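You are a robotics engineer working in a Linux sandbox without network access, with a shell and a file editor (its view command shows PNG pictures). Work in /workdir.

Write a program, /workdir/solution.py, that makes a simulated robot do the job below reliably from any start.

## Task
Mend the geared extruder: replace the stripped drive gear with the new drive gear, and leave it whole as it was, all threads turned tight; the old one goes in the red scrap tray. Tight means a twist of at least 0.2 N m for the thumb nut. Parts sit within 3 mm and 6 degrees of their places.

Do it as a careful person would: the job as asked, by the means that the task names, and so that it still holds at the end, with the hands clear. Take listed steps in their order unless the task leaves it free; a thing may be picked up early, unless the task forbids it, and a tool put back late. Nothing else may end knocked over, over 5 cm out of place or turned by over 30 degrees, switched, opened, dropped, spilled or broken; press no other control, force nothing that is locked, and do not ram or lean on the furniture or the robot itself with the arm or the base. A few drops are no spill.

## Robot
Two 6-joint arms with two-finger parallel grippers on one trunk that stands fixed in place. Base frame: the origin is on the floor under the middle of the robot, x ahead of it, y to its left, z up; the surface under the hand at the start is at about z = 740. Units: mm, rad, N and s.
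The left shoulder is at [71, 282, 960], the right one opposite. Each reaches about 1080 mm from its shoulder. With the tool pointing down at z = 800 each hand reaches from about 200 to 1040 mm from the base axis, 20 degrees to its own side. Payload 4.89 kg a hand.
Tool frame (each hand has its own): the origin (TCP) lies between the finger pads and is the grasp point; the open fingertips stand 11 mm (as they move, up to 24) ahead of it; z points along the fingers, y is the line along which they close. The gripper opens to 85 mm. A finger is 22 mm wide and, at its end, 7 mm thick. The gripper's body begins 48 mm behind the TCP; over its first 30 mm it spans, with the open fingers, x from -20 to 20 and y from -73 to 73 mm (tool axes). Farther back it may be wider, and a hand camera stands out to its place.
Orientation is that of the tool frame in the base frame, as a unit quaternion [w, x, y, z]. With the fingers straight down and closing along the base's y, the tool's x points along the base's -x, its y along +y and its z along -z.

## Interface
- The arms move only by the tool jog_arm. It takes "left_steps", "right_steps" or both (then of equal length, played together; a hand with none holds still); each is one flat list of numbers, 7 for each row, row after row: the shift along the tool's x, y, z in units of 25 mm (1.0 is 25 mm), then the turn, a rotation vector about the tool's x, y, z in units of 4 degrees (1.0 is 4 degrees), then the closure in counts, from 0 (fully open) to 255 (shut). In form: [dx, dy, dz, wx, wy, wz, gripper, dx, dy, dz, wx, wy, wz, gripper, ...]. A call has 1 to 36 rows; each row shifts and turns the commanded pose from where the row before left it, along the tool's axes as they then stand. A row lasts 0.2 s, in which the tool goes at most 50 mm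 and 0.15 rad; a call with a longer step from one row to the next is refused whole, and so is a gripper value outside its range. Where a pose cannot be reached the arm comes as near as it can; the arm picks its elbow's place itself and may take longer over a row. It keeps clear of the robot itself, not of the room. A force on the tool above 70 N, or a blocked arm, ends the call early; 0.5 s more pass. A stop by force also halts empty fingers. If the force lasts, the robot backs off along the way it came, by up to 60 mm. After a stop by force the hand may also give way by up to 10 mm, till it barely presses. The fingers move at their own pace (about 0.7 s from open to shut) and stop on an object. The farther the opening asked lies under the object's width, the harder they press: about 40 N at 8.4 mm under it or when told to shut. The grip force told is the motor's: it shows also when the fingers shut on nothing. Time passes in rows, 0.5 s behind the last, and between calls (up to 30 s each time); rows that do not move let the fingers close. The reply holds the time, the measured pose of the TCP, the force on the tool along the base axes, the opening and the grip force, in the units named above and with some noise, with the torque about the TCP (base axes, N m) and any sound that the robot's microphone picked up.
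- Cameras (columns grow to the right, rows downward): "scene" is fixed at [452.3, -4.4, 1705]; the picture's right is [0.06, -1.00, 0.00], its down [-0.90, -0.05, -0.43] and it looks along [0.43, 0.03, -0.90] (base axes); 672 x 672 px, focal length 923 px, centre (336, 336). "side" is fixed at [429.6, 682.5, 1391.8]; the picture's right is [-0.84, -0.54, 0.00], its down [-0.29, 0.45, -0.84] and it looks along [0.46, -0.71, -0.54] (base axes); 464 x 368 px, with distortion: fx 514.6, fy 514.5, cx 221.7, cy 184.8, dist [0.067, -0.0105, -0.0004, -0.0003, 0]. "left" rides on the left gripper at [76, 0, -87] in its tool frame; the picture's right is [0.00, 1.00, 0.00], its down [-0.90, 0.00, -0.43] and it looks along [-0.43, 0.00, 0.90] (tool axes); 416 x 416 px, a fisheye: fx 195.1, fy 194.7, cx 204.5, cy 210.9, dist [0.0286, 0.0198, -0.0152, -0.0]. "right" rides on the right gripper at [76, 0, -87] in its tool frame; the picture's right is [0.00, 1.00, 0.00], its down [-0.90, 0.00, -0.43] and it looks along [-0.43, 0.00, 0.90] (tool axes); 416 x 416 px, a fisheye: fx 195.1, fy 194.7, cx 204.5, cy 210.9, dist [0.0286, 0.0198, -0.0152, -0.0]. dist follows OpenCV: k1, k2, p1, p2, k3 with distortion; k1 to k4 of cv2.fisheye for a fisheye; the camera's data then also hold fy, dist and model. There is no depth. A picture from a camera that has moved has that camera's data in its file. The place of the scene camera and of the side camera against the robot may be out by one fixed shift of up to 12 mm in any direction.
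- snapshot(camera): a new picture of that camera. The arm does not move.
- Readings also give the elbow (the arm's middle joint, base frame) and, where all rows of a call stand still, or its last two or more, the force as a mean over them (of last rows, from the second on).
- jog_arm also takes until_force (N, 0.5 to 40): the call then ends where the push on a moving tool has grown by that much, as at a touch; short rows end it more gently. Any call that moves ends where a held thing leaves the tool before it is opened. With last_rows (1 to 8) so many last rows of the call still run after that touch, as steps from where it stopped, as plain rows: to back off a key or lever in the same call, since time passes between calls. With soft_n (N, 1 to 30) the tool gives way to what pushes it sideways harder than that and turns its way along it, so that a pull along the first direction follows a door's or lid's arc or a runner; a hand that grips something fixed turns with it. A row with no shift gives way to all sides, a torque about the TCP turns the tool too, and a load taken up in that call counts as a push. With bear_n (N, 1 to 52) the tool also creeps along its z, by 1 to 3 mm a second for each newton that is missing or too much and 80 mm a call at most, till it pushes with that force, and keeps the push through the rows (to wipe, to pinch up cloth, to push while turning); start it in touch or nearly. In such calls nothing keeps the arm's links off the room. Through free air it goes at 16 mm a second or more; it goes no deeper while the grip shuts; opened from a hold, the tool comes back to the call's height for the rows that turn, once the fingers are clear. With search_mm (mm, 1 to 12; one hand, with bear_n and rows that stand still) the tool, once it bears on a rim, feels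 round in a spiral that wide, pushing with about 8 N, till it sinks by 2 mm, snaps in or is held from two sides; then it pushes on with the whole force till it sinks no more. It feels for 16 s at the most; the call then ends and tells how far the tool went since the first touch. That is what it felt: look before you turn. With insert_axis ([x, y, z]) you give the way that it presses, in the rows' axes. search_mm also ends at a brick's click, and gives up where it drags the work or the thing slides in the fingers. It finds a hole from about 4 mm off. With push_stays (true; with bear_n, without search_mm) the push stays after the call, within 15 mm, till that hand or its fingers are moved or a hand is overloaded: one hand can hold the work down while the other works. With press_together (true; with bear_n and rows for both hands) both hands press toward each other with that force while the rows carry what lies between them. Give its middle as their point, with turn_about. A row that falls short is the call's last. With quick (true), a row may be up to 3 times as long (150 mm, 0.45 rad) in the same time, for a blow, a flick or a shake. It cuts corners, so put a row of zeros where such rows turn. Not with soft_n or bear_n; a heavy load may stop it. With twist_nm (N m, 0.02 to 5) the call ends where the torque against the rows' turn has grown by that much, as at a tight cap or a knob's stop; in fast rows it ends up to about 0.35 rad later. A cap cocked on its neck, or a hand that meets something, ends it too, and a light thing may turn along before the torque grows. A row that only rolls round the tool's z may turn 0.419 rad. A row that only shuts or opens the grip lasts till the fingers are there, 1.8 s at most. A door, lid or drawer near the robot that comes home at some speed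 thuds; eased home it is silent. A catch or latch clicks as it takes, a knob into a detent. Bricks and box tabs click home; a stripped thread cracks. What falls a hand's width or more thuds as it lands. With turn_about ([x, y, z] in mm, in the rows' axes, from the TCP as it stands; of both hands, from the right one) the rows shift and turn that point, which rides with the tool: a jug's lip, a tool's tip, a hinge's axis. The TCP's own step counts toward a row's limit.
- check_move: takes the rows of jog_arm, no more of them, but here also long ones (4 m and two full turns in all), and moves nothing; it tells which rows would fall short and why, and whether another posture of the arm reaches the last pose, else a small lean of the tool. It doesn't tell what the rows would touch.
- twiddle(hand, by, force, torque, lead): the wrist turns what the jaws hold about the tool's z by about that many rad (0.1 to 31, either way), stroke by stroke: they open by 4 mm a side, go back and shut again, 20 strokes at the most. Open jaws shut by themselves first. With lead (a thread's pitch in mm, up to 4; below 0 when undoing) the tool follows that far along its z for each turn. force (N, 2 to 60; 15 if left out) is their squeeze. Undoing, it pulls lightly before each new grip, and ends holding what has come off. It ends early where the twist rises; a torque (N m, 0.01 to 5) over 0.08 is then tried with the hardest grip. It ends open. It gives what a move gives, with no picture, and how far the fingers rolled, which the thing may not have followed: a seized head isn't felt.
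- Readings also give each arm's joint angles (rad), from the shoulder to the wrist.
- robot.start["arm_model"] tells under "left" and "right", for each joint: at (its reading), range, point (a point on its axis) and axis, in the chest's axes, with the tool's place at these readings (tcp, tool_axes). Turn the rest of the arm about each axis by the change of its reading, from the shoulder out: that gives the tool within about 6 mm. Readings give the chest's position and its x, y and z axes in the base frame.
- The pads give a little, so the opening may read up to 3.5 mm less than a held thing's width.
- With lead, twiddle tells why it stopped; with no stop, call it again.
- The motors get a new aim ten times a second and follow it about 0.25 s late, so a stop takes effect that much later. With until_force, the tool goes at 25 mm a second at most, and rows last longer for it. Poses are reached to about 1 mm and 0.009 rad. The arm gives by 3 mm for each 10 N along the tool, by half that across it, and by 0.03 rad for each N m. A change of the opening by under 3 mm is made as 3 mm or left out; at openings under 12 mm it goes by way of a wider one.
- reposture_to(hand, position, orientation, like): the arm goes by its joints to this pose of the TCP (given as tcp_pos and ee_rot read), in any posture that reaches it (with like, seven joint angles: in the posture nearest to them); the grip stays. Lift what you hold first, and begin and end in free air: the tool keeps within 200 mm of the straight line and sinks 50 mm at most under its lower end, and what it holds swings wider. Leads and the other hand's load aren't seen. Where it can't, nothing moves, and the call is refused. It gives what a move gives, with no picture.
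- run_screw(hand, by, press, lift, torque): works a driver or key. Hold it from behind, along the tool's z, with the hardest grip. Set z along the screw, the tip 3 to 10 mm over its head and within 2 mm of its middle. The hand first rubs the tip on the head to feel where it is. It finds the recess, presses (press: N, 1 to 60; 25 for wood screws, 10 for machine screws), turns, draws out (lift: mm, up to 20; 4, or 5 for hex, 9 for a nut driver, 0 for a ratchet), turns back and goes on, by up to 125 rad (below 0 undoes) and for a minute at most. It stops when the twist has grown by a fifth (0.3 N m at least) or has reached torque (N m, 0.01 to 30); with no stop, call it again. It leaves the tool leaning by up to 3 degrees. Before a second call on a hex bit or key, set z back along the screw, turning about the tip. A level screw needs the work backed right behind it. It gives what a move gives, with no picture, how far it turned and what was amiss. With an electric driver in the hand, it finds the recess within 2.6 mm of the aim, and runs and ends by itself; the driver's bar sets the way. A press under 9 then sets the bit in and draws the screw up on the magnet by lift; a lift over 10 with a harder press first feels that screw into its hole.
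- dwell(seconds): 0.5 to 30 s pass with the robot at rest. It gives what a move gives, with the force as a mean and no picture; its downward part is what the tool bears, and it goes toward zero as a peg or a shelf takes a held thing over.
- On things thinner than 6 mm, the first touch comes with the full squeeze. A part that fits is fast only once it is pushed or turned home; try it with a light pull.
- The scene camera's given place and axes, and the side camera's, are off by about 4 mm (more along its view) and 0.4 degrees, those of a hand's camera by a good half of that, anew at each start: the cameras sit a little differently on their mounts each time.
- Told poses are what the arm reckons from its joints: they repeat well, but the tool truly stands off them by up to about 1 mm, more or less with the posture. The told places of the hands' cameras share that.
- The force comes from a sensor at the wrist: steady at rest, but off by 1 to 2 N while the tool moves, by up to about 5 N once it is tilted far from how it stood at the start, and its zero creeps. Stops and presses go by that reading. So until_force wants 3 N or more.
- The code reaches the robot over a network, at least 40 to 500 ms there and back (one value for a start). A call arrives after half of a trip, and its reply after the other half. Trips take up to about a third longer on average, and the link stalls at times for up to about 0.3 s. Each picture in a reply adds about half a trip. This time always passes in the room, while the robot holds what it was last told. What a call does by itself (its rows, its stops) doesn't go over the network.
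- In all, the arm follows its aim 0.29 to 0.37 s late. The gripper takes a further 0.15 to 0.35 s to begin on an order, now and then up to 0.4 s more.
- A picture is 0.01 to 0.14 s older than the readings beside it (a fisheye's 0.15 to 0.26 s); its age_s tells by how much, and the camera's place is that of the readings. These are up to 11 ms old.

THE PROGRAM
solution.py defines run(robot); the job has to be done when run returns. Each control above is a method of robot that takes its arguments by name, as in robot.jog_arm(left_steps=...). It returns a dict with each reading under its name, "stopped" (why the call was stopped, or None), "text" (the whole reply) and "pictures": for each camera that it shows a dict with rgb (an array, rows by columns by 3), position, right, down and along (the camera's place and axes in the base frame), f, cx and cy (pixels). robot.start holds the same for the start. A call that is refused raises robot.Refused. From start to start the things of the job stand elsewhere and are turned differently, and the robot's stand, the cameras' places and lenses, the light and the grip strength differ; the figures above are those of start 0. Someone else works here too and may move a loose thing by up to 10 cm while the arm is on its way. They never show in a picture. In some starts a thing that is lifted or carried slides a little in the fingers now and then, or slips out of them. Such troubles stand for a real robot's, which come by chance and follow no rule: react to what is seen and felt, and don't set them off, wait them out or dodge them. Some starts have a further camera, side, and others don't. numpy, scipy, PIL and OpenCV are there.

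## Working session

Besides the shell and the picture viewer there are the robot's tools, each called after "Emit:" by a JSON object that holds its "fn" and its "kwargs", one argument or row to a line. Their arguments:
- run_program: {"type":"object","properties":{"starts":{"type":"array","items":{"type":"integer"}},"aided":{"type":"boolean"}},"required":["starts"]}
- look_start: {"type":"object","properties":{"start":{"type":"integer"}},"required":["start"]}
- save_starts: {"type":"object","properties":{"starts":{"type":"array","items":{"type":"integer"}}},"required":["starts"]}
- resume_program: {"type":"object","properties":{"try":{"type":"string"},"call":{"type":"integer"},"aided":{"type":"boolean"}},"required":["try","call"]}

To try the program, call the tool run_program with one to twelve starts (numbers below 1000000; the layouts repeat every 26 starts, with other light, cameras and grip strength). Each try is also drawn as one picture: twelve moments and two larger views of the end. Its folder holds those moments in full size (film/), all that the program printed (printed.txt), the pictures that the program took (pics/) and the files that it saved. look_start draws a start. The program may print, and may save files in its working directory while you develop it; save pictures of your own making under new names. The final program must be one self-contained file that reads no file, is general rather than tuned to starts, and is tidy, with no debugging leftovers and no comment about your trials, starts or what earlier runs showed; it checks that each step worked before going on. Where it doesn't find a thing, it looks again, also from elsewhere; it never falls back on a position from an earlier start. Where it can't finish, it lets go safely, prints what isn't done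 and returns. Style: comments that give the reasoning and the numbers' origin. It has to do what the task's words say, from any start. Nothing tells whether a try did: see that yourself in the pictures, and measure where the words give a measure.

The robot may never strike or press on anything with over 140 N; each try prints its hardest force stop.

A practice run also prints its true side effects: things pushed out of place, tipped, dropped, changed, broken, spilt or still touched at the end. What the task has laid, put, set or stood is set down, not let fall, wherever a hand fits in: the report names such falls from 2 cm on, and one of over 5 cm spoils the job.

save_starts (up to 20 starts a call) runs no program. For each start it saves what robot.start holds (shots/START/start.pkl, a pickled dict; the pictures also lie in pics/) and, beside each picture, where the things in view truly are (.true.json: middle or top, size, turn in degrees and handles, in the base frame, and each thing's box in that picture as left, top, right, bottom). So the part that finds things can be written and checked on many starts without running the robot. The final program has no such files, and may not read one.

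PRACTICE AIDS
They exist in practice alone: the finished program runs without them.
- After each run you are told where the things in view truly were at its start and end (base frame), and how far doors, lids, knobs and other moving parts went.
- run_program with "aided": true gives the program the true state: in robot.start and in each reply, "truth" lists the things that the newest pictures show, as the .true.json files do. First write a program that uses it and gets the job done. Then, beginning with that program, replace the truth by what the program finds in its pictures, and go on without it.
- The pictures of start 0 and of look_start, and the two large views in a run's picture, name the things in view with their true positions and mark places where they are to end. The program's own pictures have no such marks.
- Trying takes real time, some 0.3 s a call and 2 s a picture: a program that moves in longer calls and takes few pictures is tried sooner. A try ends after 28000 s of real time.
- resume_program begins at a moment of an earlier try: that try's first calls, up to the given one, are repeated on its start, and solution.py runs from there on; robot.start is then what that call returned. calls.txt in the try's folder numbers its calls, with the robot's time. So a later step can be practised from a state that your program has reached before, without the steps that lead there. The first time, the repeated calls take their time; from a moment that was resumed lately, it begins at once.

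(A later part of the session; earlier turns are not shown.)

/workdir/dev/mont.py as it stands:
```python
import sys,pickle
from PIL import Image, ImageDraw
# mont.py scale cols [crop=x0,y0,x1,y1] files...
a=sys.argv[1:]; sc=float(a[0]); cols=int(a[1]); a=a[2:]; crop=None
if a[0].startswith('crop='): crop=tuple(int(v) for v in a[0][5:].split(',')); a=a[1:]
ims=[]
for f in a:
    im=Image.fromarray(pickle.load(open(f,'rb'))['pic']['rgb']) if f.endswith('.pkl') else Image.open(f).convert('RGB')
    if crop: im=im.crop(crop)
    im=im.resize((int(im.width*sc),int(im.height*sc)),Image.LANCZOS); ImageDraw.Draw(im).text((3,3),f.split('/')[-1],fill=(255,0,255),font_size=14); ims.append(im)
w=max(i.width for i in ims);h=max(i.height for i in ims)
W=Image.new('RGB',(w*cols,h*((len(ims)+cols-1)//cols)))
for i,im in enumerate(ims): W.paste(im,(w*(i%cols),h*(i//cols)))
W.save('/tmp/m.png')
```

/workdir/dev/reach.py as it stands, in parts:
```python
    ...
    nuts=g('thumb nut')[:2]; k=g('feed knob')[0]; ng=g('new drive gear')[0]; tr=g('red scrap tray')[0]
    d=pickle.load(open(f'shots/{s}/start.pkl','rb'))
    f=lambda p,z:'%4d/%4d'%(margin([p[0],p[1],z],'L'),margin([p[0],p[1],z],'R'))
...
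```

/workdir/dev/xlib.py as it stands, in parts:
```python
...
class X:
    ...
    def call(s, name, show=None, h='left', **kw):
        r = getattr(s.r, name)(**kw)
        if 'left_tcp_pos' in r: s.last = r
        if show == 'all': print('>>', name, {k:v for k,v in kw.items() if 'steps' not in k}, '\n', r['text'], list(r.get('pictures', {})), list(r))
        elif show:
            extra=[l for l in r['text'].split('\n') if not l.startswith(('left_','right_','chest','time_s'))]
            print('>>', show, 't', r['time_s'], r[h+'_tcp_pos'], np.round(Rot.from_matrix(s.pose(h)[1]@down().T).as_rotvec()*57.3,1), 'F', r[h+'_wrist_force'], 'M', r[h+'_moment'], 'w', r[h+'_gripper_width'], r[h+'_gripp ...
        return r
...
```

View /tmp/m.png

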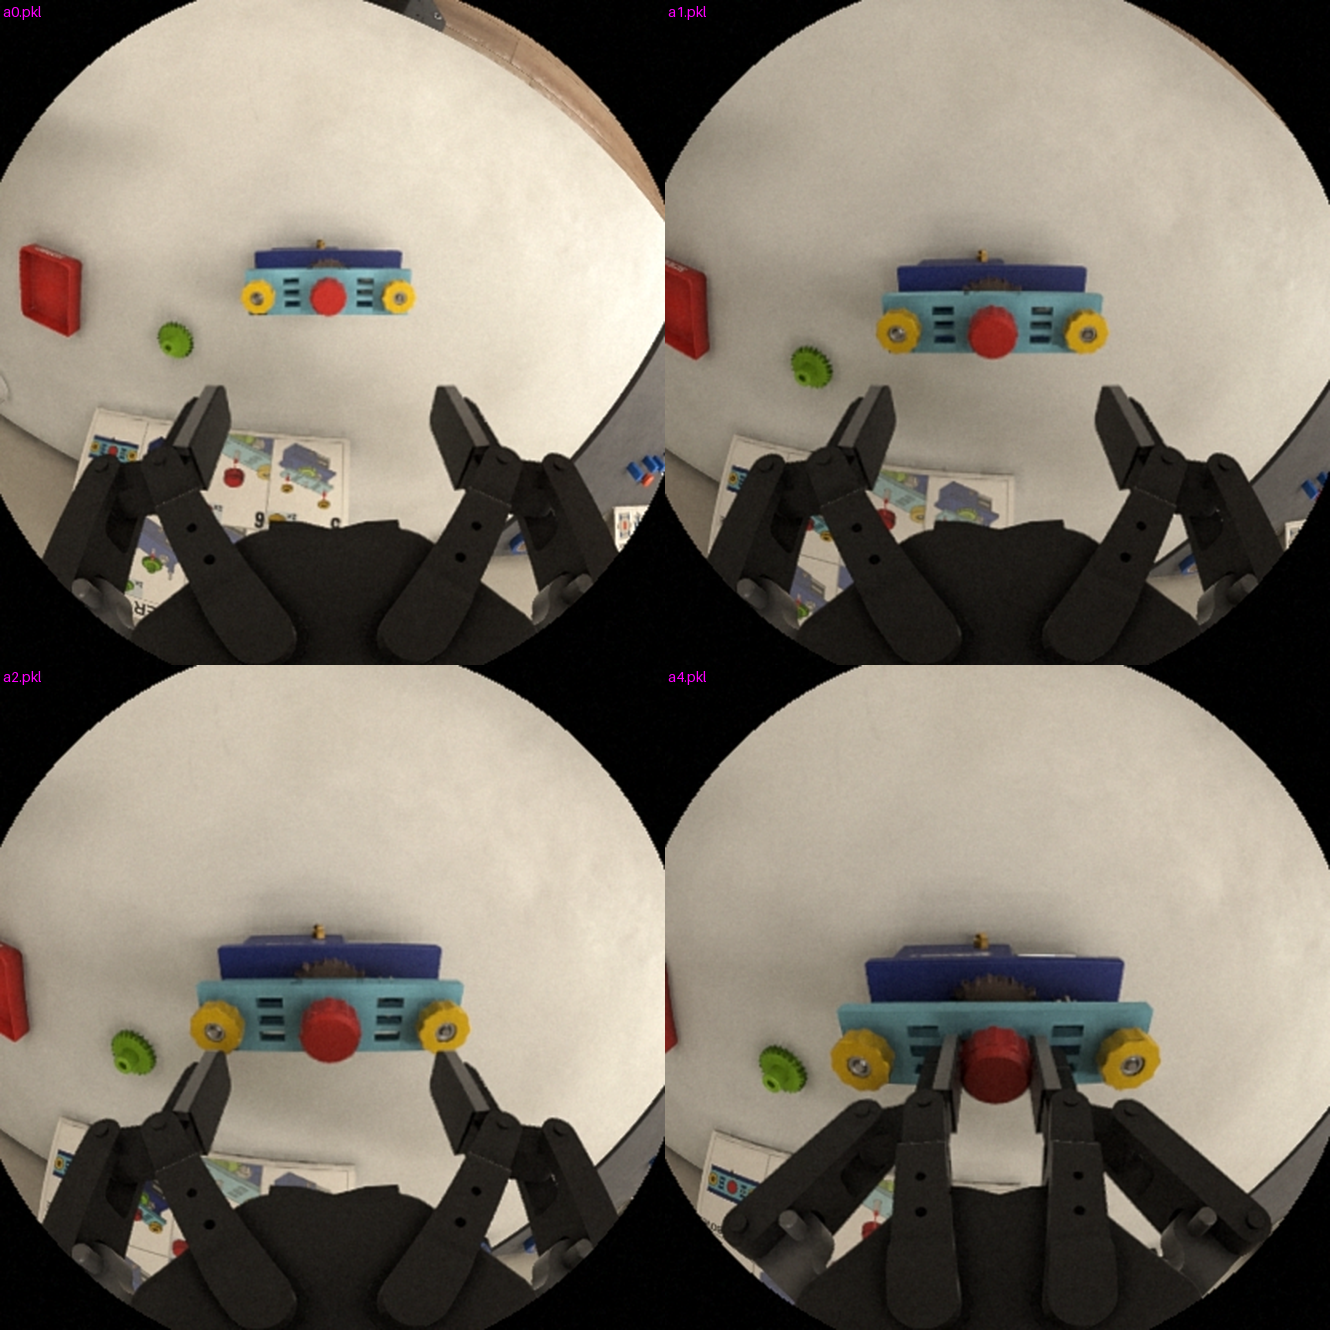

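```bash
cd /workdir; cat > dev/cam.py <<'E'
import numpy as np, cv2
class Cam:
    def __init__(s,p):
        s.rgb=p['rgb']; s.pos=np.array(p['position'],float)
        R=np.array([p['right'],p['down'],p['along']],float); u,_,v=np.linalg.svd(R); s.R=u@v
        s.f=np.array([p['f'],p.get('fy',p['f'])]); s.c=np.array([p['cx'],p['cy']]); s.model=p.get('model'); s.k=np.array(p.get('dist',[0]*5),float)
    def proj(s,P):
        q=(np.asarray(P,float)-s.pos)@s.R.T
        if s.model=='fisheye':
            r=np.hypot(q[...,0],q[...,1])+1e-9; t=np.arctan2(r,q[...,2]); k=s.k
            td=t*(1+k[0]*t**2+k[1]*t**4+k[2]*t**6+k[3]*t**8); td=np.where(t<1.3,td,10)
            return q[...,:2]*(td/r)[...,None]*s.f+s.c
        x=q[...,:2]/q[...,2:]; r2=(x**2).sum(-1,keepdims=True); k=s.k
        return x*(1+k[0]*r2+k[1]*r2**2+k[4]*r2**3)*s.f+s.c
    def ortho(s,x0,x1,y0,y1,z,res):
        X,Y=np.meshgrid(np.arange(x1,x0,-res),np.arange(y1,y0,-res),indexing='ij')
        uv=s.proj(np.stack([X,Y,np.full_like(X,z,dtype=float)],-1)).astype(np.float32)
        return cv2.remap(s.rgb,uv[...,0],uv[...,1],cv2.INTER_CUBIC)
E
cat > /tmp/o.py <<'E'
import sys; sys.path.insert(0,'dev')
from cam import *; import pickle
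T=[]
for s in range(26):
    d=pickle.load(open(f'shots/{s}/start.pkl','rb'))
    a=Cam(d['pictures']['left']).ortho(250,1150,0,600,740,4.); b=Cam(d['pictures']['right']).ortho(250,1150,-600,0,740,4.)
    im=np.ascontiguousarray(np.hstack([a,b]))
    for x in (400,500,600): cv2.line(im,(0,(1150-x)//4),(300,(1150-x)//4),(255,0,255),1)
    cv2.putText(im,str(s),(5,20),0,0.7,(255,0,255),2); T.append(im)
T+=[T[0]*0]*4
W=np.vstack([np.hstack(T[i:i+5]) for i in range(0,30,5)]); cv2.imwrite('/tmp/m.png',W[...,::-1])
E
python3 /tmp/o.py
```

```text
(no output)
```

View /tmp/m.png

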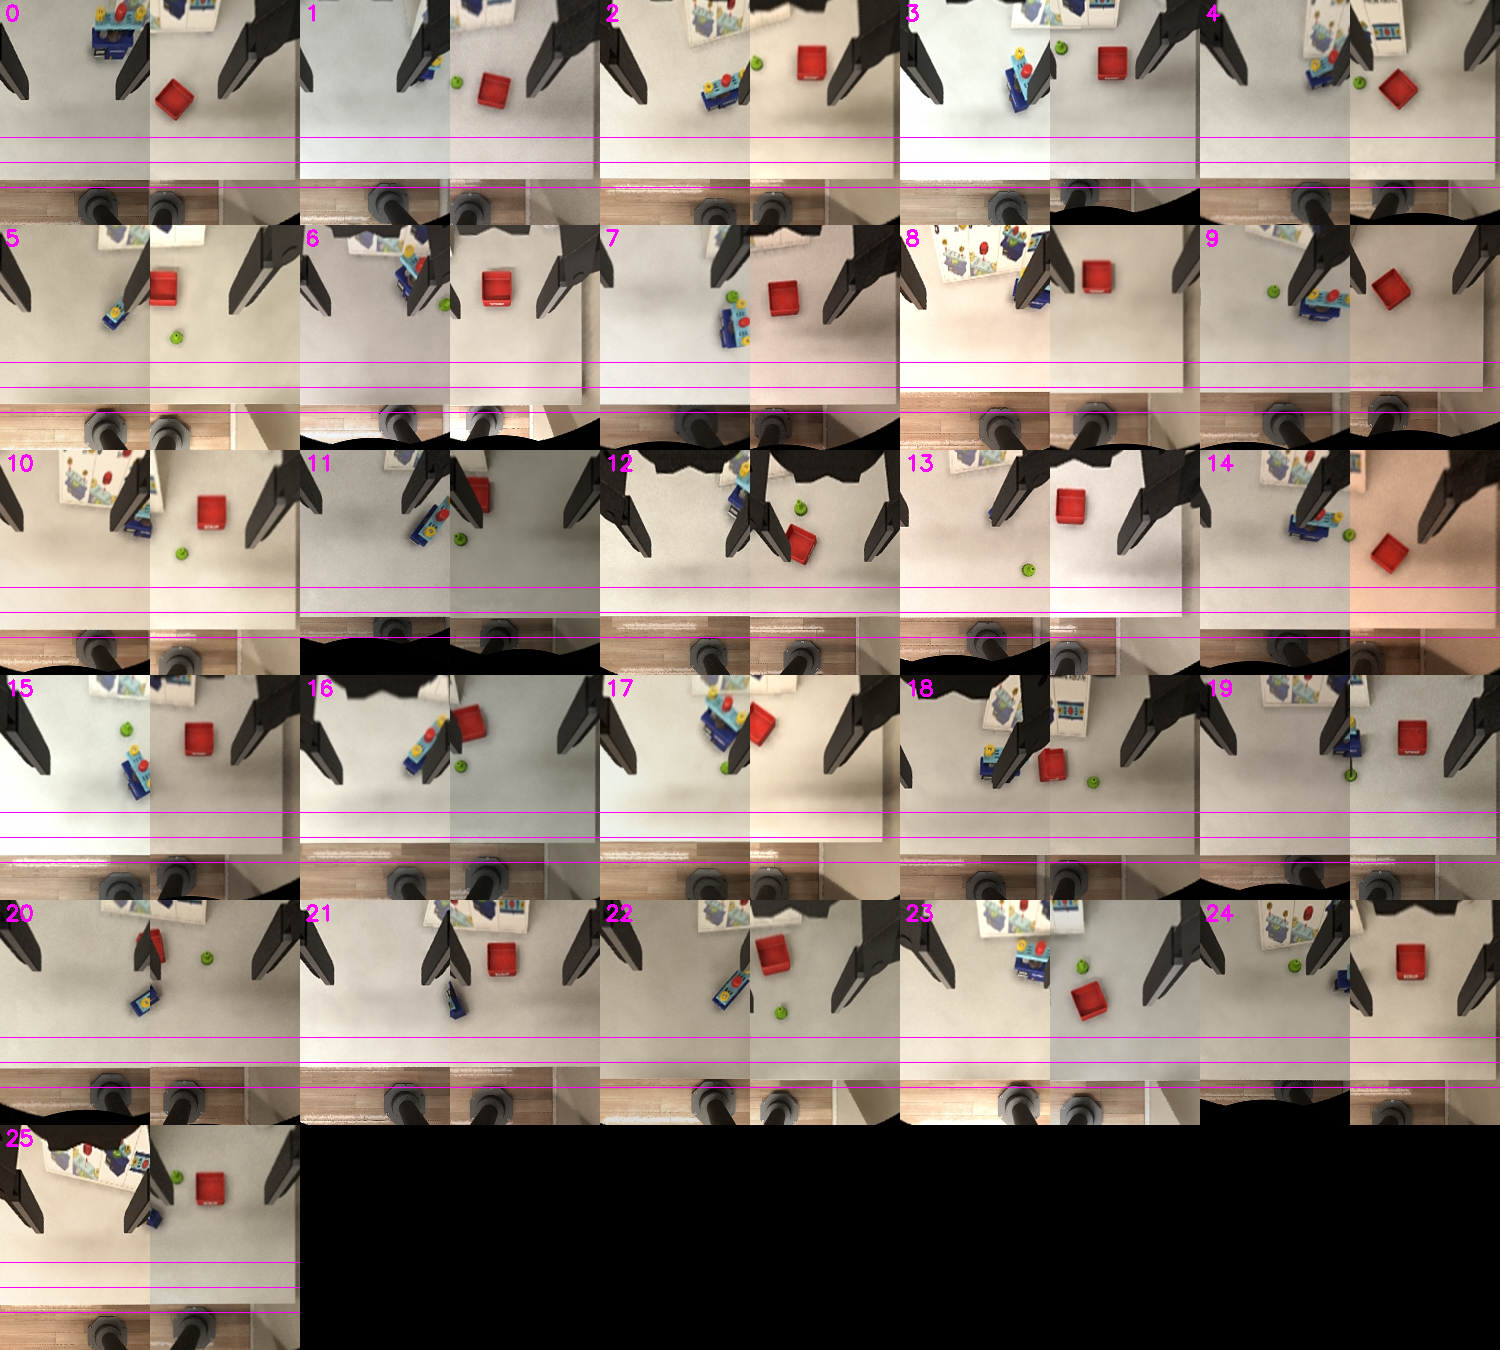

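```bash
cd /workdir; cat > dev/xlib.py <<'E'
import math, pickle
import numpy as np
from scipy.spatial.transform import Rotation as Rot

def down(yaw=0.0, lean=0.0):
    return Rot.from_euler('z', yaw, degrees=True).as_matrix() @ np.diag([-1.0, 1.0, -1.0]) @ Rot.from_euler('y', lean, degrees=True).as_matrix()
def cnt(w): return float(np.clip((85.3-w)*3, 0, 255))
class X:
    def __init__(s, robot, g=None):
        s.r = robot; s.last = robot.start; s.g = g or {'left': 0, 'right': 0}; s.cmd={h:s.pose(h) for h in s.g}
    def pose(s, h):
        q = s.last[h + '_ee_rot']
        return np.array(s.last[h + '_tcp_pos'], float), Rot.from_quat([q[1], q[2], q[3], q[0]]).as_matrix()
    def sync(s,h): s.cmd[h]=s.pose(h)
    def show(s,tag,h):
        r=s.last
        extra=[l for l in r['text'].split('\n') if not l.startswith(('left_','right_','chest','time_s','left joints allow','right joints allow'))]
        p,R=s.pose(h)
        print(tag,h[0],'t%.0f'%r['time_s'], p, 'e',np.round(p-s.cmd[h][0],1), np.round(Rot.from_matrix(R@s.cmd[h][1].T).as_rotvec()*57.3,1), 'F', r[h+'_wrist_force'], 'M', r[h+'_moment'], 'w', r[h+'_gripper_width'], r[h+'_gripper_force'], *extra)
    def call(s, name, show=None, h='left', **kw):
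        r = getattr(s.r, name)(**kw)
        if 'left_tcp_pos' in r: s.last = r
        if show: s.show(show,h)
        if r['stopped'] or name in('twiddle','reposture_to') or 'bear_n' in kw or 'soft_n' in kw: s.sync(h)
        return r
    def rows(s, h, p, R, g=None, step=40, turn=0.14):
        p0, R0 = s.cmd[h]
        if g is not None: s.g[h] = g
        rv = Rot.from_matrix(R0.T @ R).as_rotvec()
        n = max(1, math.ceil(np.linalg.norm(p - p0) / step), math.ceil(np.linalg.norm(rv) / turn))
        out = []
        for i in range(n):
            Ri = R0 @ Rot.from_rotvec(rv * i / n).as_matrix()
            out += list(Ri.T @ (p - p0) / n / 25) + list(np.degrees(rv / n) / 4) + [s.g[h]]
        return [float(v) for v in out]
    def go(s, h, p, R=None, g=None, step=40, show='go', turn=0.14, still=0, **kw):
        p=np.array(p,float); R=s.cmd[h][1] if R is None else R
        rows=s.rows(h, p, R, g, step, turn)+[0,0,0,0,0,0,s.g[h]]*still
        s.cmd[h]=(p,R)
        for i in range(0,len(rows),36*7):
            r=s.call('jog_arm', show=show, h=h, **{h + '_steps': rows[i:i+36*7]}, **kw)
            if r['stopped']: break
        return r
    def by(s,h,d,**kw): return s.go(h,s.cmd[h][0]+np.array(d,float),**kw)
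    def grip(s,h,g,show='grip'): return s.by(h,[0,0,0],g=g,show=show)
    def snap(s, cam, tag):
        r = s.r.snapshot(camera=cam)
        pickle.dump(dict(pic=r['pictures'][cam], read={k:v for k,v in s.last.items() if k not in('pictures',)}, truth=r.get('truth')), open(f'{tag}.pkl', 'wb'))
        s.t=r.get('truth')
        return r
    def tell(s,*names):
        print('   TRUE',[(t['name'],t['centre'],t['yaw'],t['tilt']) for t in s.t if 'centre' in t and (not names or t['name'] in names)])
    def truth(s, name, r=None):
        t=(r or s.last)['truth']
        return [x for x in t if x['name']==name]
E
cat > /tmp/m.py <<'E'
def run(robot):
    x = X(robot); L='left'; Rr='right'
    k = np.array(x.truth('feed knob')[0]['centre']); yaw = x.truth('gear guard')[0]['yaw']
    x.go(Rr,[560,-300,1000],down(0))
    x.go(L, [k[0],k[1],950], down(yaw), g=cnt(60))
    x.go(L, [k[0],k[1],834], step=15)
    x.grip(L,255); x.snap(L,'b0')
    x.by(L,[0,0,10],step=5)
    S=np.array([575,20,0.])
    x.go(L,S+[0,0,844],down(-90),step=15,turn=0.05)
    x.by(L,[0,0,-14],step=2,until_force=6)
    x.grip(L,cnt(60)); x.by(L,[0,0,80]); x.snap(L,'b1'); x.tell()
    x.go(L,S+[0,0,900],down(0),g=0)
    x.snap(L,'b2'); x.tell('feed knob')
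    H=down(90,-55); print(H)
    p=S+[0,-50,785]
    x.go(Rr,p-H[:,2]*70+[0,0,40],H); x.snap(Rr,'b3')
    x.go(Rr,p-H[:,2]*70,H)
    x.go(Rr,p,H,step=8,until_force=8); x.snap(Rr,'b4')
    x.grip(Rr,255); x.snap(Rr,'b5'); x.snap(L,'b6'); x.tell(); x.snap('scene','b7'); x.snap('side','b8')
    print(x.last['right_joint angles'],x.last['right_elbow'])
    x.go(L,S+[0,0,870],g=cnt(45))
    x.go(L,S+[0,0,853],step=5,until_force=6)
    x.grip(L,255)
    for i in range(14):
        x.by(L,[0,0,2],show='pull'); x.show('   ',Rr)
    x.snap(L,'b9'); x.tell()
E
cat dev/xlib.py /tmp/m.py > solution.py
```

```text
(no output)
```

Emit:
{"fn": "run_program", "kwargs": {
  "starts": [2],
  "aided": true
}}

```text
start 2: the program ran to its end; ended at 67 s after 41 calls; force stops 0; side effects: ex body is still touched; ex knob is still touched; picture: runs/004_start2/film.png
truly, at the start (base frame, mm): extruder body middle [738.0, 126.0, 791.0], turned -69.0 degrees; motor pinion middle [728.0, 159.0, 800.0], turned -69.0 degrees; new drive gear middle [891.0, -25.0, 753.0], turned 115.0 degrees; gear guard middle [740.0, 127.0, 823.0], turned -69.0 degrees; thumb nut middle [719.0, 181.0, 834.0], turned -69.0 degrees; thumb nut middle [761.0, 73.0, 834.0], turned -69.0 degrees; feed knob middle [740.0, 127.0, 839.0], turned -69.0 degrees; stripped drive gear middle [740.0, 127.0, 803.0], turned -61.0 degrees; red scrap tray top [884.0, -240.0, 744.0], turned -90.0 degrees
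truly, at the end (base frame, mm): extruder body middle [572.0, 21.0, 791.0], turned -90.0 degrees; motor pinion middle [574.0, 55.0, 801.0], turned -90.0 degrees; new drive gear middle [891.0, -25.0, 753.0], turned 115.0 degrees; gear guard middle [575.0, 21.0, 823.0], turned -90.0 degrees; thumb nut middle [575.0, 79.0, 834.0], turned -90.0 degrees; thumb nut middle [574.0, -37.0, 834.0], turned -90.0 degrees; feed knob middle [574.0, 20.0, 867.0], turned -91.0 degrees; stripped drive gear middle [574.0, 21.0, 803.0], turned -83.0 degrees; red scrap tray top [884.0, -240.0, 744.0], turned -90.0 degrees; scrap tray middle [884.0, -240.0, 754.0], turned -90.0 degrees
85.7] e [-0.5 -0.2  0.7] [ 0.3  0.  -0.1] F [-0.9, -2.8, 2.1] M [0.44, 0.01, 0.06] w 60.2 42.8 heard: pop
pull l t58 [574.5  19.7 866.6] e [-0.5 -0.3 -0.4] [ 0.  -0.1 -0.5] F [-0.1, 0.6, -0.2] M [-0.1, 0.01, -0.02] w 30.1 42.6
    r t58 [574.5 -30.1 785.7] e [-0.5 -0.1  0.7] [ 0.2  0.1 -0. ] F [-0.4, -3.0, 1.8] M [0.12, 0.22, -0.02] w 60.2 42.5
pull l t59 [574.5  19.9 868.7] e [-0.5 -0.1 -0.3] [ 0.  -0.1 -0.5] F [-0.9, 0.0, -0.8] M [-0.03, -0.13, 0.0] w 30.1 42.4
    r t59 [574.5 -30.1 785.7] e [-0.5 -0.1  0.7] [ 0.2  0.1 -0. ] F [-0.1, -1.6, 2.6] M [0.11, 0.1, -0.07] w 60.2 42.9
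pull l t60 [574.4  19.9 870.7] e [-0.6 -0.1 -0.3] [ 0.  -0.1 -0.5] F [-0.5, -0.3, -0.9] M [0.03, -0.07, -0.02] w 30.1 42.5
    r t60 [574.5 -30.1 785.7] e [-0.5 -0.1  0.7] [ 0.2  0.1 -0. ] F [-0.3, -2.8, 2.0] M [0.08, 0.23, 0.03] w 60.2 42.4
pull l t62 [574.4  19.7 872.5] e [-0.6 -0.3 -0.5] [ 0.  -0.1 -0.5] F [-0.2, 0.3, -0.8] M [-0.03, -0.02, -0.03] w 30.1 42.7
    r t62 [574.5 -30.  785.7] e [-0.5  0.   0.7] [ 0.1 -0.   0. ] F [-0.9, -2.9, 1.8] M [0.24, 0.22, 0.0] w 60.2 42.6
pull l t63 [574.   19.8 874.5] e [-1.  -0.2 -0.5] [ 0.  -0.1 -0.5] F [-0.5, 0.3, -1.2] M [-0.04, -0.08, -0.02] w 30.1 43.0
    r t63 [574.5 -30.  785.7] e [-0.5  0.   0.7] [ 0.2  0.1 -0. ] F [-1.0, -1.5, 2.3] M [0.43, -0.07, 0.02] w 60.2 42.8
pull l t64 [574.2  19.8 876.7] e [-0.8 -0.2 -0.3] [ 0.  -0.1 -0.5] F [-0.8, 0.0, -1.5] M [0.0, -0.13, -0.01] w 30.1 42.5
    r t64 [574.5 -30.  785.7] e [-0.5  0.   0.7] [ 0.2  0.1 -0. ] F [0.1, -1.2, 2.5] M [0.07, 0.13, 0.0] w 60.2 42.3
pull l t65 [574.1  19.6 878.7] e [-0.9 -0.4 -0.3] [ 0.  -0.1 -0.5] F [-0.6, -0.3, -0.8] M [0.04, -0.09, -0.01] w 30.1 42.4
    r t65 [574.5 -30.  785.7] e [-0.5  0.   0.7] [ 0.2  0.1 -0. ] F [-0.7, -1.3, 1.6] M [0.46, -0.07, -0.06] w 60.2 42.8
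pull l t67 [574.5  19.8 880.6] e [-0.5 -0.2 -0.4] [ 0.  -0.1 -0.5] F [-0.3, -0.1, -1.2] M [-0.01, -0.04, -0.01] w 30.1 42.4
    r t67 [574.5 -30.  785.7] e [-0.5  0.   0.7] [ 0.2  0.1 -0. ] F [-0.7, -1.2, 1.9] M [0.43, -0.08, -0.06] w 60.2 42.8
   TRUE [('extruder body', [572.0, 21.0, 791.0], -90.0, 0), ('motor pinion', [574.0, 55.0, 800.0], -90.0, 0), ('new drive gear', [891.0, -25.0, 753.0], 115.0, 0), ('gear guard', [575.0, 21.0, 823.0], -90.0, 0), ('thumb nut', [575.0, 79.0, 834.0], -90.0, 0), ('thumb nut', [574.0, -37.0, 834.0], -90.0, 0), ('feed knob', [574.0, 20.0, 867.0], -91.0, 0), ('stripped drive gear', [574.0, 21.0, 803.0], -83.0, 0), ('scrap tray', [884.0, -240.0, 754.0], -90.0, 0)]
```

```bash
cd /workdir; cut -c1-260 runs/004_start2/printed.txt | sed -n 1,46p; cd runs/004_start2; python3 ../../dev/mont.py 1.2 3 b2.pkl b4.pkl b6.pkl b9.pkl b8.pkl film/11*.png
```

```text
go r t2 [ 559.6 -300.2 1000.5] e [-0.4 -0.2  0.5] [0.2 0.  0.1] F [0.8, 0.0, 0.1] M [0.0, 0.13, 0.01] w 85.1 0.0
go l t5 [740.3 127.3 950.2] e [0.3 0.3 0.2] [-0.   0.2  0.1] F [-0.9, -0.1, -0.4] M [-0.02, -0.1, -0.01] w 60.5 0.1
go l t7 [740.6 127.2 833.9] e [ 0.6  0.2 -0.1] [-0.1  0.1  0.2] F [-0.6, 0.4, -0.5] M [-0.06, -0.07, 0.01] w 60.5 0.0
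grip l t10 [740.4 127.2 833.9] e [ 0.4  0.2 -0.1] [-0.2  0.1  0.2] F [-0.2, 0.4, 0.2] M [-0.05, -0.04, -0.01] w 39.7 42.3
go l t12 [740.  127.3 843.3] e [ 0.   0.3 -0.7] [-0.2  0.1  0.2] F [-0.1, 0.0, -7.0] M [0.02, 0.01, 0.0] w 39.7 41.9
go l t16 [575.4  20.5 844.1] e [0.4 0.5 0.1] [0.  0.  0.3] F [0.2, -0.1, -6.4] M [0.03, 0.06, 0.01] w 39.7 42.7
go l t18 [575.7  20.5 833.9] e [0.7 0.5 3.9] [-0.1  0.1  0.3] F [-0.4, 0.2, -5.8] M [-0.07, -0.09, 0.03] w 39.7 42.2 stopped in row 7 (left hand): the force on the tool changed by as much as was asked; the commanded pose now lies on the row's line, as far alon
grip l t20 [575.7  20.4 834. ] e [ 0.  -0.1  0.1] [0. 0. 0.] F [-0.9, 0.6, -0.1] M [-0.11, -0.12, 0.02] w 60.2 0.0
go l t22 [575.7  19.9 914. ] e [ 0.  -0.6  0.1] [-0.1 -0.1  0. ] F [0.0, -0.1, -0.3] M [0.04, 0.01, 0.0] w 60.2 0.0
   TRUE [('extruder body', [574.0, 20.0, 791.0], -90.0, 0), ('motor pinion', [576.0, 54.0, 800.0], -90.0, 0), ('new drive gear', [891.0, -25.0, 753.0], 115.0, 0), ('gear guard', [576.0, 20.0, 823.0], -90.0, 0), ('thumb nut', [576.0, 78.0, 834.0], -90.0, 0), ('
go l t25 [574.6  19.1 899.7] e [-0.4 -0.9 -0.3] [ 0.  -0.1 -0.3] F [0.0, 0.1, 0.0] M [0.0, 0.03, 0.02] w 84.8 0.0
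   TRUE [('feed knob', [576.0, 20.0, 839.0], -90.0, 0)]
[[-1.27359553e-16 -1.00000000e+00  1.81888292e-16]
 [-5.73576436e-01  2.22044605e-16  8.19152044e-01]
 [-8.19152044e-01  0.00000000e+00 -5.73576436e-01]]
go r t30 [574.9 -86.9 865.7] e [-0.1  0.4  0.5] [ 0.1 -0.1 -0.1] F [-0.1, -1.5, -1.3] M [0.31, 0.05, 0.04] w 85.1 0.1
go r t32 [575.4 -87.2 825.9] e [0.4 0.1 0.7] [ 0.1  0.1 -0.1] F [-0.5, -0.7, -0.6] M [0.13, 0.04, 0.01] w 85.1 0.0
go r t36 [575.4 -30.1 786. ] e [ 0.4 -0.1  1. ] [-0.  -0.  -0.1] F [-1.1, -1.6, -0.5] M [0.23, -0.01, -0.05] w 85.1 0.1
grip r t39 [575.1 -30.2 786.2] e [ 0.1 -0.2  1.2] [ 0.1 -0.1 -0.2] F [1.2, -2.5, 2.0] M [0.21, 0.04, -0.09] w 60.2 42.8
   TRUE [('extruder body', [572.0, 21.0, 791.0], -90.0, 0), ('motor pinion', [575.0, 55.0, 800.0], -90.0, 0), ('new drive gear', [891.0, -25.0, 753.0], 115.0, 0), ('gear guard', [575.0, 21.0, 823.0], -90.0, 0), ('thumb nut', [575.0, 79.0, 834.0], -90.0, 0), ('
[0.11, 0.744, 0.0, 2.016, 2.92, 0.62, -1.375] [345.1, -382.0, 1273.1]
go l t43 [574.7  19.2 870. ] e [-0.3 -0.8  0. ] [ 0.  -0.1 -0.5] F [-0.6, 1.0, 0.2] M [-0.14, -0.09, 0.01] w 44.8 0.0
go l t45 [574.5  18.8 852.4] e [-0.5 -1.2 -0.6] [ 0.  -0.1 -0.5] F [0.3, -0.5, 0.2] M [0.07, 0.04, 0.0] w 44.8 0.0
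grip l t47 [574.6  20.2 852.7] e [-0.4  0.2 -0.3] [ 0.2 -0.1 -0.5] F [-0.3, 1.7, 0.0] M [0.25, -0.04, 0.0] w 30.1 42.6
pull l t49 [574.4  20.4 852.7] e [-0.6  0.4 -2.3] [ 0.1 -0.1 -0.5] F [-1.1, -0.2, -4.8] M [0.25, -0.11, 0.03] w 30.1 43.3
    r t49 [574.4 -30.  786. ] e [-0.6  0.   1. ] [ 0.2 -0.  -0.1] F [-1.6, -2.5, 3.3] M [0.49, -0.03, -0.06] w 60.2 42.7
pull l t50 [574.6  19.8 853. ] e [-0.4 -0.2 -4. ] [ 0.3 -0.1 -0.3] F [-0.2, 1.5, -11.1] M [0.33, -0.07, 0.01] w 30.1 42.7
    r t50 [574.6 -30.4 786.1] e [-0.4 -0.4  1.1] [ 0.4 -0.1 -0.2] F [-1.0, -3.5, 3.8] M [0.4, 0.01, -0.03] w 60.2 42.3
pull l t51 [574.5  20.3 854.1] e [-0.5  0.3 -4.9] [ 0.3 -0.1 -0.3] F [0.3, -0.1, -13.3] M [0.32, -0.03, 0.04] w 30.1 43.0
    r t51 [574.6 -29.6 787.1] e [-0.4  0.4  2.1] [ 0.5 -0.1 -0.1] F [-1.4, -1.9, 6.1] M [0.41, -0.01, -0.06] w 60.2 41.9
pull l t52 [574.6  20.2 855.4] e [-0.4  0.2 -5.6] [ 0.3 -0.2 -0.3] F [0.5, -0.5, -16.3] M [0.27, -0.12, 0.02] w 30.1 42.8
    r t52 [574.6 -29.9 788.5] e [-0.4  0.1  3.5] [ 0.7 -0.1 -0.1] F [-1.5, -0.8, 8.9] M [0.51, 0.05, 0.03] w 60.2 42.7
pull l t54 [574.2  19.6 856.7] e [-0.8 -0.4 -6.3] [ 0.5 -0.3 -0.3] F [1.6, 0.7, -19.0] M [0.21, -0.09, 0.03] w 30.1 42.4
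    r t54 [574.6 -29.9 789.1] e [-0.4  0.1  4.1] [ 1.  -0.3  0.1] F [-1.8, -2.1, 11.0] M [0.73, 0.06, 0.1] w 60.2 42.5
pull l t56 [574.5  19.7 864.5] e [-0.5 -0.3 -0.5] [ 0.  -0.1 -0.5] F [-0.6, 1.2, 2.3] M [-0.08, -0.06, 0.02] w 30.1 42.5 heard: pop
    r t56 [574.5 -30.2 785.7] e [-0.5 -0.2  0.7] [ 0.3  0.  -0.1] F [-0.9, -2.8, 2.1] M [0.44, 0.01, 0.06] w 60.2 42.8 heard: pop
pull l t58 [574.5  19.7 866.6] e [-0.5 -0.3 -0.4] [ 0.  -0.1 -0.5] F [-0.1, 0.6, -0.2] M [-0.1, 0.01, -0.02] w 30.1 42.6
    r t58 [574.5 -30.1 785.7] e [-0.5 -0.1  0.7] [ 0.2  0.1 -0. ] F [-0.4, -3.0, 1.8] M [0.12, 0.22, -0.02] w 60.2 42.5
pull l t59 [574.5  19.9 868.7] e [-0.5 -0.1 -0.3] [ 0.  -0.1 -0.5] F [-0.9, 0.0, -0.8] M [-0.03, -0.13, 0.0] w 30.1 42.4
    r t59 [574.5 -30.1 785.7] e [-0.5 -0.1  0.7] [ 0.2  0.1 -0. ] F [-0.1, -1.6, 2.6] M [0.11, 0.1, -0.07] w 60.2 42.9
pull l t60 [574.4  19.9 870.7] e [-0.6 -0.1 -0.3] [ 0.  -0.1 -0.5] F [-0.5, -0.3, -0.9] M [0.03, -0.07, -0.02] w 30.1 42.5
    r t60 [574.5 -30.1 785.7] e [-0.5 -0.1  0.7] [ 0.2  0.1 -0. ] F [-0.3, -2.8, 2.0] M [0.08, 0.23, 0.03] w 60.2 42.4
pull l t62 [574.4  19.7 872.5] e [-0.6 -0.3 -0.5] [ 0.  -0.1 -0.5] F [-0.2, 0.3, -0.8] M [-0.03, -0.02, -0.03] w 30.1 42.7
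    r t62 [574.5 -30.  785.7] e [-0.5  0.   0.7] [ 0.1 -0.   0. ] F [-0.9, -2.9, 1.8] M [0.24, 0.22, 0.0] w 60.2 42.6
pull l t63 [574.   19.8 874.5] e [-1.  -0.2 -0.5] [ 0.  -0.1 -0.5] F [-0.5, 0.3, -1.2] M [-0.04, -0.08, -0.02] w 30.1 43.0
    r t63 [574.5 -30.  785.7] e [-0.5  0.   0.7] [ 0.2  0.1 -0. ] F [-1.0, -1.5, 2.3] M [0.43, -0.07, 0.02] w 60.2 42.8
```

View /tmp/m.png

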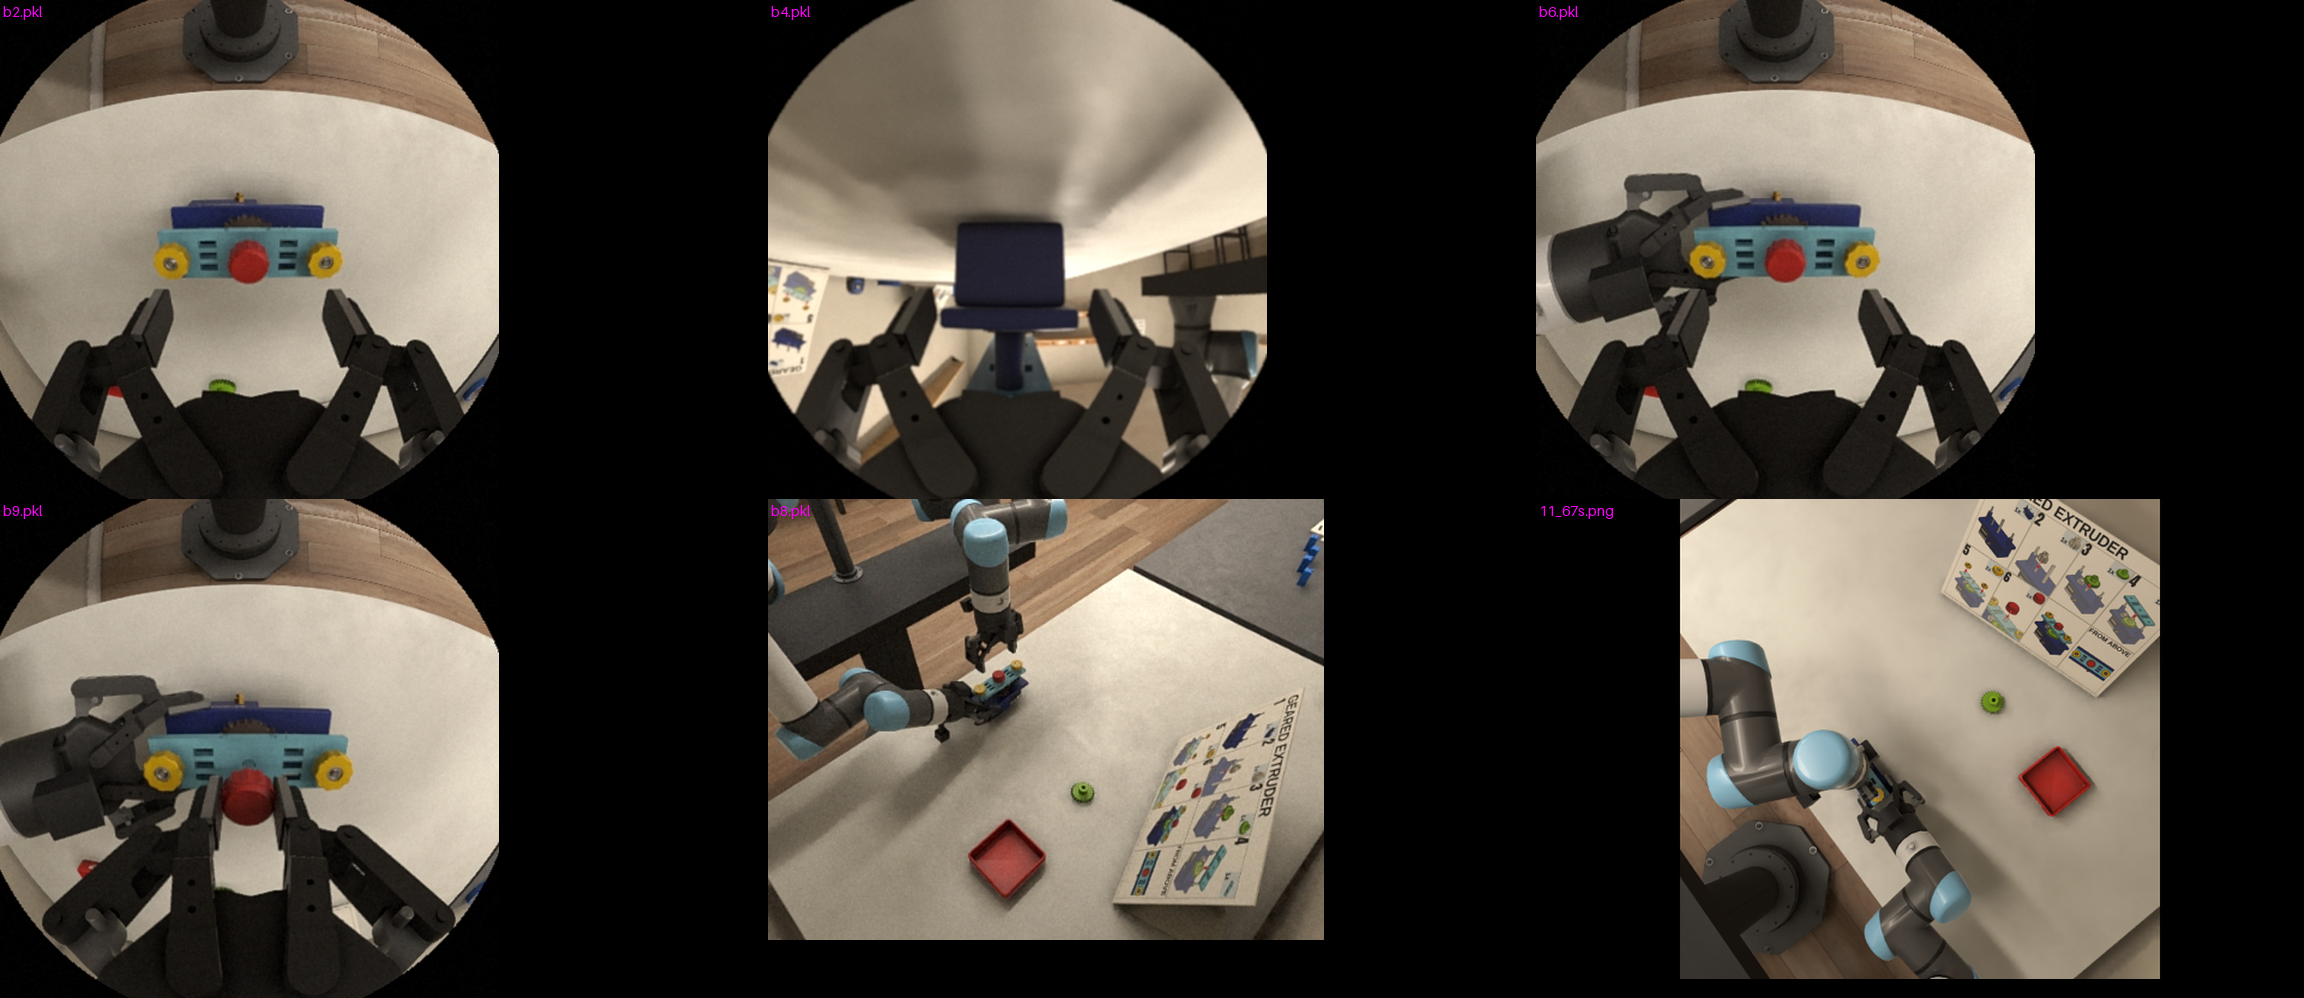

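```bash
cd /workdir; cat > /tmp/m.py <<'E'
def run(robot):
    x = X(robot,{'left':255,'right':255}); L='left'; Rr='right'
    S=np.array([575,21,0.])
    x.go(L,S+[0,0,900],down(0))
    x.go(L,[575,330,900]); x.go(L,[575,330,780]); x.snap(L,'c0')
    x.go(L,[575,330,755],step=3,until_force=4); x.grip(L,cnt(45)); x.snap(L,'c1'); x.tell('feed knob'); x.by(L,[0,0,130]); 
    x.go(L,S+[0,58,890],g=cnt(42)); x.snap(L,'c2')
    x.go(L,S+[0,58,853],step=10)
    r=x.call('twiddle',show='tw',hand=L,by=-3.0,lead=-1.25,torque=0.6); print(r['text'][-400:], r['left_joint angles']); x.g[L]=cnt(x.last['left_gripper_width']); x.snap(L,'c3'); x.tell('thumb nut','extruder body'); x.show('',Rr)
    for i in range(5):
        r=x.call('twiddle',show='tw',hand=L,by=-6.28,lead=-1.25); print(r['left_joint angles']); x.snap(L,f'c4{i}'); x.tell('thumb nut','extruder body')
E
cat dev/xlib.py /tmp/m.py > solution.py
```

```text
(no output)
```

Emit:
{"fn": "resume_program", "kwargs": {
  "try": "004_start2",
  "call": 41,
  "aided": true
}}

```text
start 2: the program ran to its end; ended at 287 s after 23 calls; force stops 0; side effects: ex body is still touched; picture: runs/005_start2/film.png
truly, at the start (base frame, mm): extruder body middle [738.0, 126.0, 791.0], turned -69.0 degrees; motor pinion middle [728.0, 159.0, 800.0], turned -69.0 degrees; new drive gear middle [891.0, -25.0, 753.0], turned 115.0 degrees; gear guard middle [740.0, 127.0, 823.0], turned -69.0 degrees; thumb nut middle [719.0, 181.0, 834.0], turned -69.0 degrees; thumb nut middle [761.0, 73.0, 834.0], turned -69.0 degrees; feed knob middle [740.0, 127.0, 839.0], turned -69.0 degrees; stripped drive gear middle [740.0, 127.0, 803.0], turned -61.0 degrees; red scrap tray top [884.0, -240.0, 744.0], turned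 -90.0 degrees
truly, at the end (base frame, mm): extruder body middle [572.0, 21.0, 791.0], turned -90.0 degrees; motor pinion middle [574.0, 55.0, 800.0], turned -90.0 degrees; new drive gear middle [891.0, -25.0, 753.0], turned 115.0 degrees; gear guard middle [575.0, 21.0, 823.0], turned -90.0 degrees; thumb nut middle [575.0, 79.0, 839.0], turned 80.0 degrees; thumb nut middle [575.0, -37.0, 834.0], turned -90.0 degrees; feed knob middle [574.0, 330.0, 749.0], turned -90.0 degrees; stripped drive gear middle [574.0, 21.0, 803.0], turned -82.0 degrees; red scrap tray top [884.0, -240.0, 744.0], turned -90.0 degrees; scrap tray middle [884.0, -240.0, 754.0], turned -90.0 degrees
, -1.4, -1.1]
right_mean force: [-0.21, -1.25, -0.97]
right_moment: [-0.01, 0.13, 0.02]
right_gripper_width: 60.2
right_gripper_force: 42.6
right_joint angles: [0.11, 0.745, 0.0, 2.018, 2.925, 0.618, -1.372]
right_elbow: [346.0, -381.0, 1272.0]
chest position: [0.2, 0.1, 960.2]
chest axes: [[1.0, 0.0, 0.0], [0.0, 1.0, 0.0], [0.0, 0.0, 1.0]]
fingers rolled: -3.002
strokes: 3 [0.367, 0.476, 0.0, 1.759, 2.236, 1.569, 1.278]
   TRUE [('extruder body', [573.0, 21.0, 791.0], -90.0, 0), ('thumb nut', [575.0, 79.0, 834.0], 82.0, 0), ('thumb nut', [575.0, -37.0, 834.0], -90.0, 0)]
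 r t108 [574.8 -29.9 785.7] e [0.3 0.1 0. ] [-0.1 -0.1 -0.3] F [0.2, -1.4, -1.1] M [-0.01, 0.13, 0.02] w 60.2 42.6 fingers rolled: -3.002 strokes: 3
tw l t144 [574.7  78.5 854.3] e [-0.2  0.5  1. ] [-0.9 -0.7 -0.8] F [-0.4, -0.1, -0.1] M [0.03, -0.06, -0.01] w 41.3 0.1 fingers rolled: -6.283 strokes: 3
[0.361, 0.468, 0.0, 1.775, 2.26, 1.559, 1.262]
   TRUE [('extruder body', [572.0, 20.0, 792.0], -90.0, 0), ('thumb nut', [575.0, 78.0, 835.0], 81.0, 0), ('thumb nut', [575.0, -38.0, 834.0], -90.0, 0)]
tw l t179 [574.2  78.6 855.8] e [-0.5  0.1  1.5] [-0.1 -0.2  0.2] F [-0.4, 0.6, -0.3] M [-0.09, -0.03, 0.0] w 41.3 0.1 fingers rolled: -6.283 strokes: 3
[0.363, 0.466, 0.0, 1.777, 2.26, 1.56, 1.264]
   TRUE [('extruder body', [572.0, 21.0, 792.0], -90.0, 0), ('thumb nut', [575.0, 79.0, 836.0], 81.0, 0), ('thumb nut', [575.0, -37.0, 834.0], -90.0, 0)]
tw l t215 [573.7  78.1 857.1] e [-0.5 -0.5  1.3] [ 0.  -0.9 -0.4] F [-0.2, 0.2, -0.2] M [-0.03, -0.01, 0.01] w 41.3 0.1 fingers rolled: -6.283 strokes: 3
[0.365, 0.459, 0.0, 1.787, 2.279, 1.564, 1.26]
   TRUE [('extruder body', [572.0, 21.0, 791.0], -90.0, 0), ('thumb nut', [575.0, 79.0, 837.0], 81.0, 0), ('thumb nut', [575.0, -37.0, 834.0], -90.0, 0)]
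tw l t251 [573.6  78.5 858.7] e [-0.1  0.4  1.6] [ 0.1  0.2 -0.1] F [-0.5, 0.2, -0.1] M [-0.03, -0.04, -0.02] w 41.3 0.1 fingers rolled: -6.283 strokes: 3
[0.365, 0.457, 0.0, 1.785, 2.271, 1.564, 1.257]
   TRUE [('extruder body', [572.0, 21.0, 792.0], -90.0, 0), ('thumb nut', [575.0, 79.0, 838.0], 80.0, 0), ('thumb nut', [575.0, -37.0, 834.0], -90.0, 0)]
tw l t286 [573.7  78.6 859.6] e [0.1 0.1 0.9] [ 0.4  0.  -0.3] F [0.3, 0.2, -0.3] M [-0.02, 0.06, -0.01] w 41.3 0.1 fingers rolled: -6.283 strokes: 3
[0.367, 0.457, 0.0, 1.78, 2.265, 1.569, 1.253]
   TRUE [('extruder body', [572.0, 21.0, 792.0], -90.0, 0), ('thumb nut', [575.0, 79.0, 839.0], 80.0, 0), ('thumb nut', [575.0, -37.0, 834.0], -90.0, 0)]
```

```bash
cd /workdir; cut -c1-330 runs/005_start2/printed.txt | sed -n 1,10p; tail -2 runs/005_start2/calls.txt; cat > /tmp/m.py <<'E'
def run(robot):
    x = X(robot,{'left':cnt(41.3),'right':255}); L='left'; Rr='right'
    S=np.array([575,21,0.])
    x.go(L,S+[0,58,858],down(0))
    r=x.call('twiddle',show='tw',hand=L,by=-31,lead=-1.0); x.snap(L,'d0'); x.tell('thumb nut')
    if r['left_gripper_force']<5:
        r=x.call('twiddle',show='tw',hand=L,by=-31,lead=-1.0); x.snap(L,'d0b'); x.tell('thumb nut')
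    print(r['left_ee_rot'],r['left_joint angles'])
    x.g[L]=255
    x.by(L,[0,0,30],step=5); x.snap(L,'d1'); x.tell('thumb nut')
    x.go(L,[575,270,900],down(0)); x.go(L,[575,270,780]); x.snap(L,'d2')
    x.go(L,[575,270,750],step=3,until_force=4); x.grip(L,cnt(42)); x.snap(L,'d3'); x.tell('thumb nut'); x.by(L,[0,0,130]); 
    x.go(L,S+[0,-58,890],g=cnt(42)); x.snap(L,'d4')
    x.go(L,S+[0,-58,853],step=10)
    x.grip(L,255)
    for i in range(8):
        x.go(L,x.cmd[L][0],down(3*(i+1)),still=3,show='turn')
    x.snap(L,'d5'); x.tell('thumb nut')
E
cat dev/xlib.py /tmp/m.py > solution.py
```

```text
go l t68 [575.5  20.9 899.9] e [ 0.5 -0.1 -0.1] [-0.1 -0.1  0. ] F [-0.7, 0.2, -0.6] M [-0.04, -0.08, 0.0] w 30.1 42.8
go l t71 [573.9 329.8 900.7] e [-1.1 -0.2  0.7] [ 0.  -0.1  0. ] F [-0.5, 0.3, -0.7] M [-0.03, -0.07, -0.01] w 30.1 42.3
go l t73 [574.3 329.6 781.1] e [-0.7 -0.4  1.1] [ 0.  -0.1  0. ] F [-0.1, 0.3, -0.8] M [-0.07, -0.02, 0.01] w 30.1 43.0
go l t76 [574.2 329.7 763.7] e [-0.8 -0.3  8.7] [ 0.  -0.1  0. ] F [-0.5, 0.4, 0.5] M [-0.06, -0.07, 0.01] w 30.1 43.0 stopped in row 8 (left hand): the force on the tool changed by as much as was asked; the commanded pose now lies on the row's line, as far along as the tool got
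grip l t77 [574.1 329.7 763.7] e [-0.1  0.   0. ] [0. 0. 0.] F [-0.1, 0.3, -0.1] M [-0.06, -0.02, 0.02] w 44.8 0.0
   TRUE [('feed knob', [574.0, 330.0, 749.0], -90.0, 0)]
go l t80 [574.2 329.6 894. ] e [ 0.  -0.1  0.3] [0. 0. 0.] F [0.6, -0.2, -0.5] M [0.0, 0.11, -0.02] w 44.8 0.2
go l t82 [575.8  78.8 889.4] e [ 0.8 -0.2 -0.6] [0.1 0.1 0. ] F [0.2, 0.4, -0.5] M [-0.08, 0.06, -0.01] w 41.6 0.1
go l t85 [576.   79.  852.8] e [ 1.   0.  -0.2] [0. 0. 0.] F [0.2, 0.2, -0.1] M [-0.04, 0.03, 0.0] w 41.6 0.0
tw l t108 [574.9  78.  853.3] e [-0.1 -1.   0.3] [-0.1  0.2 52.2] F [-0.4, -0.8, -0.9] M [0.11, -0.04, -0.01] w 41.3 0.0 fingers rolled: -3.002 strokes: 3
63 286.3 s twiddle
64 286.7 s snapshot
```

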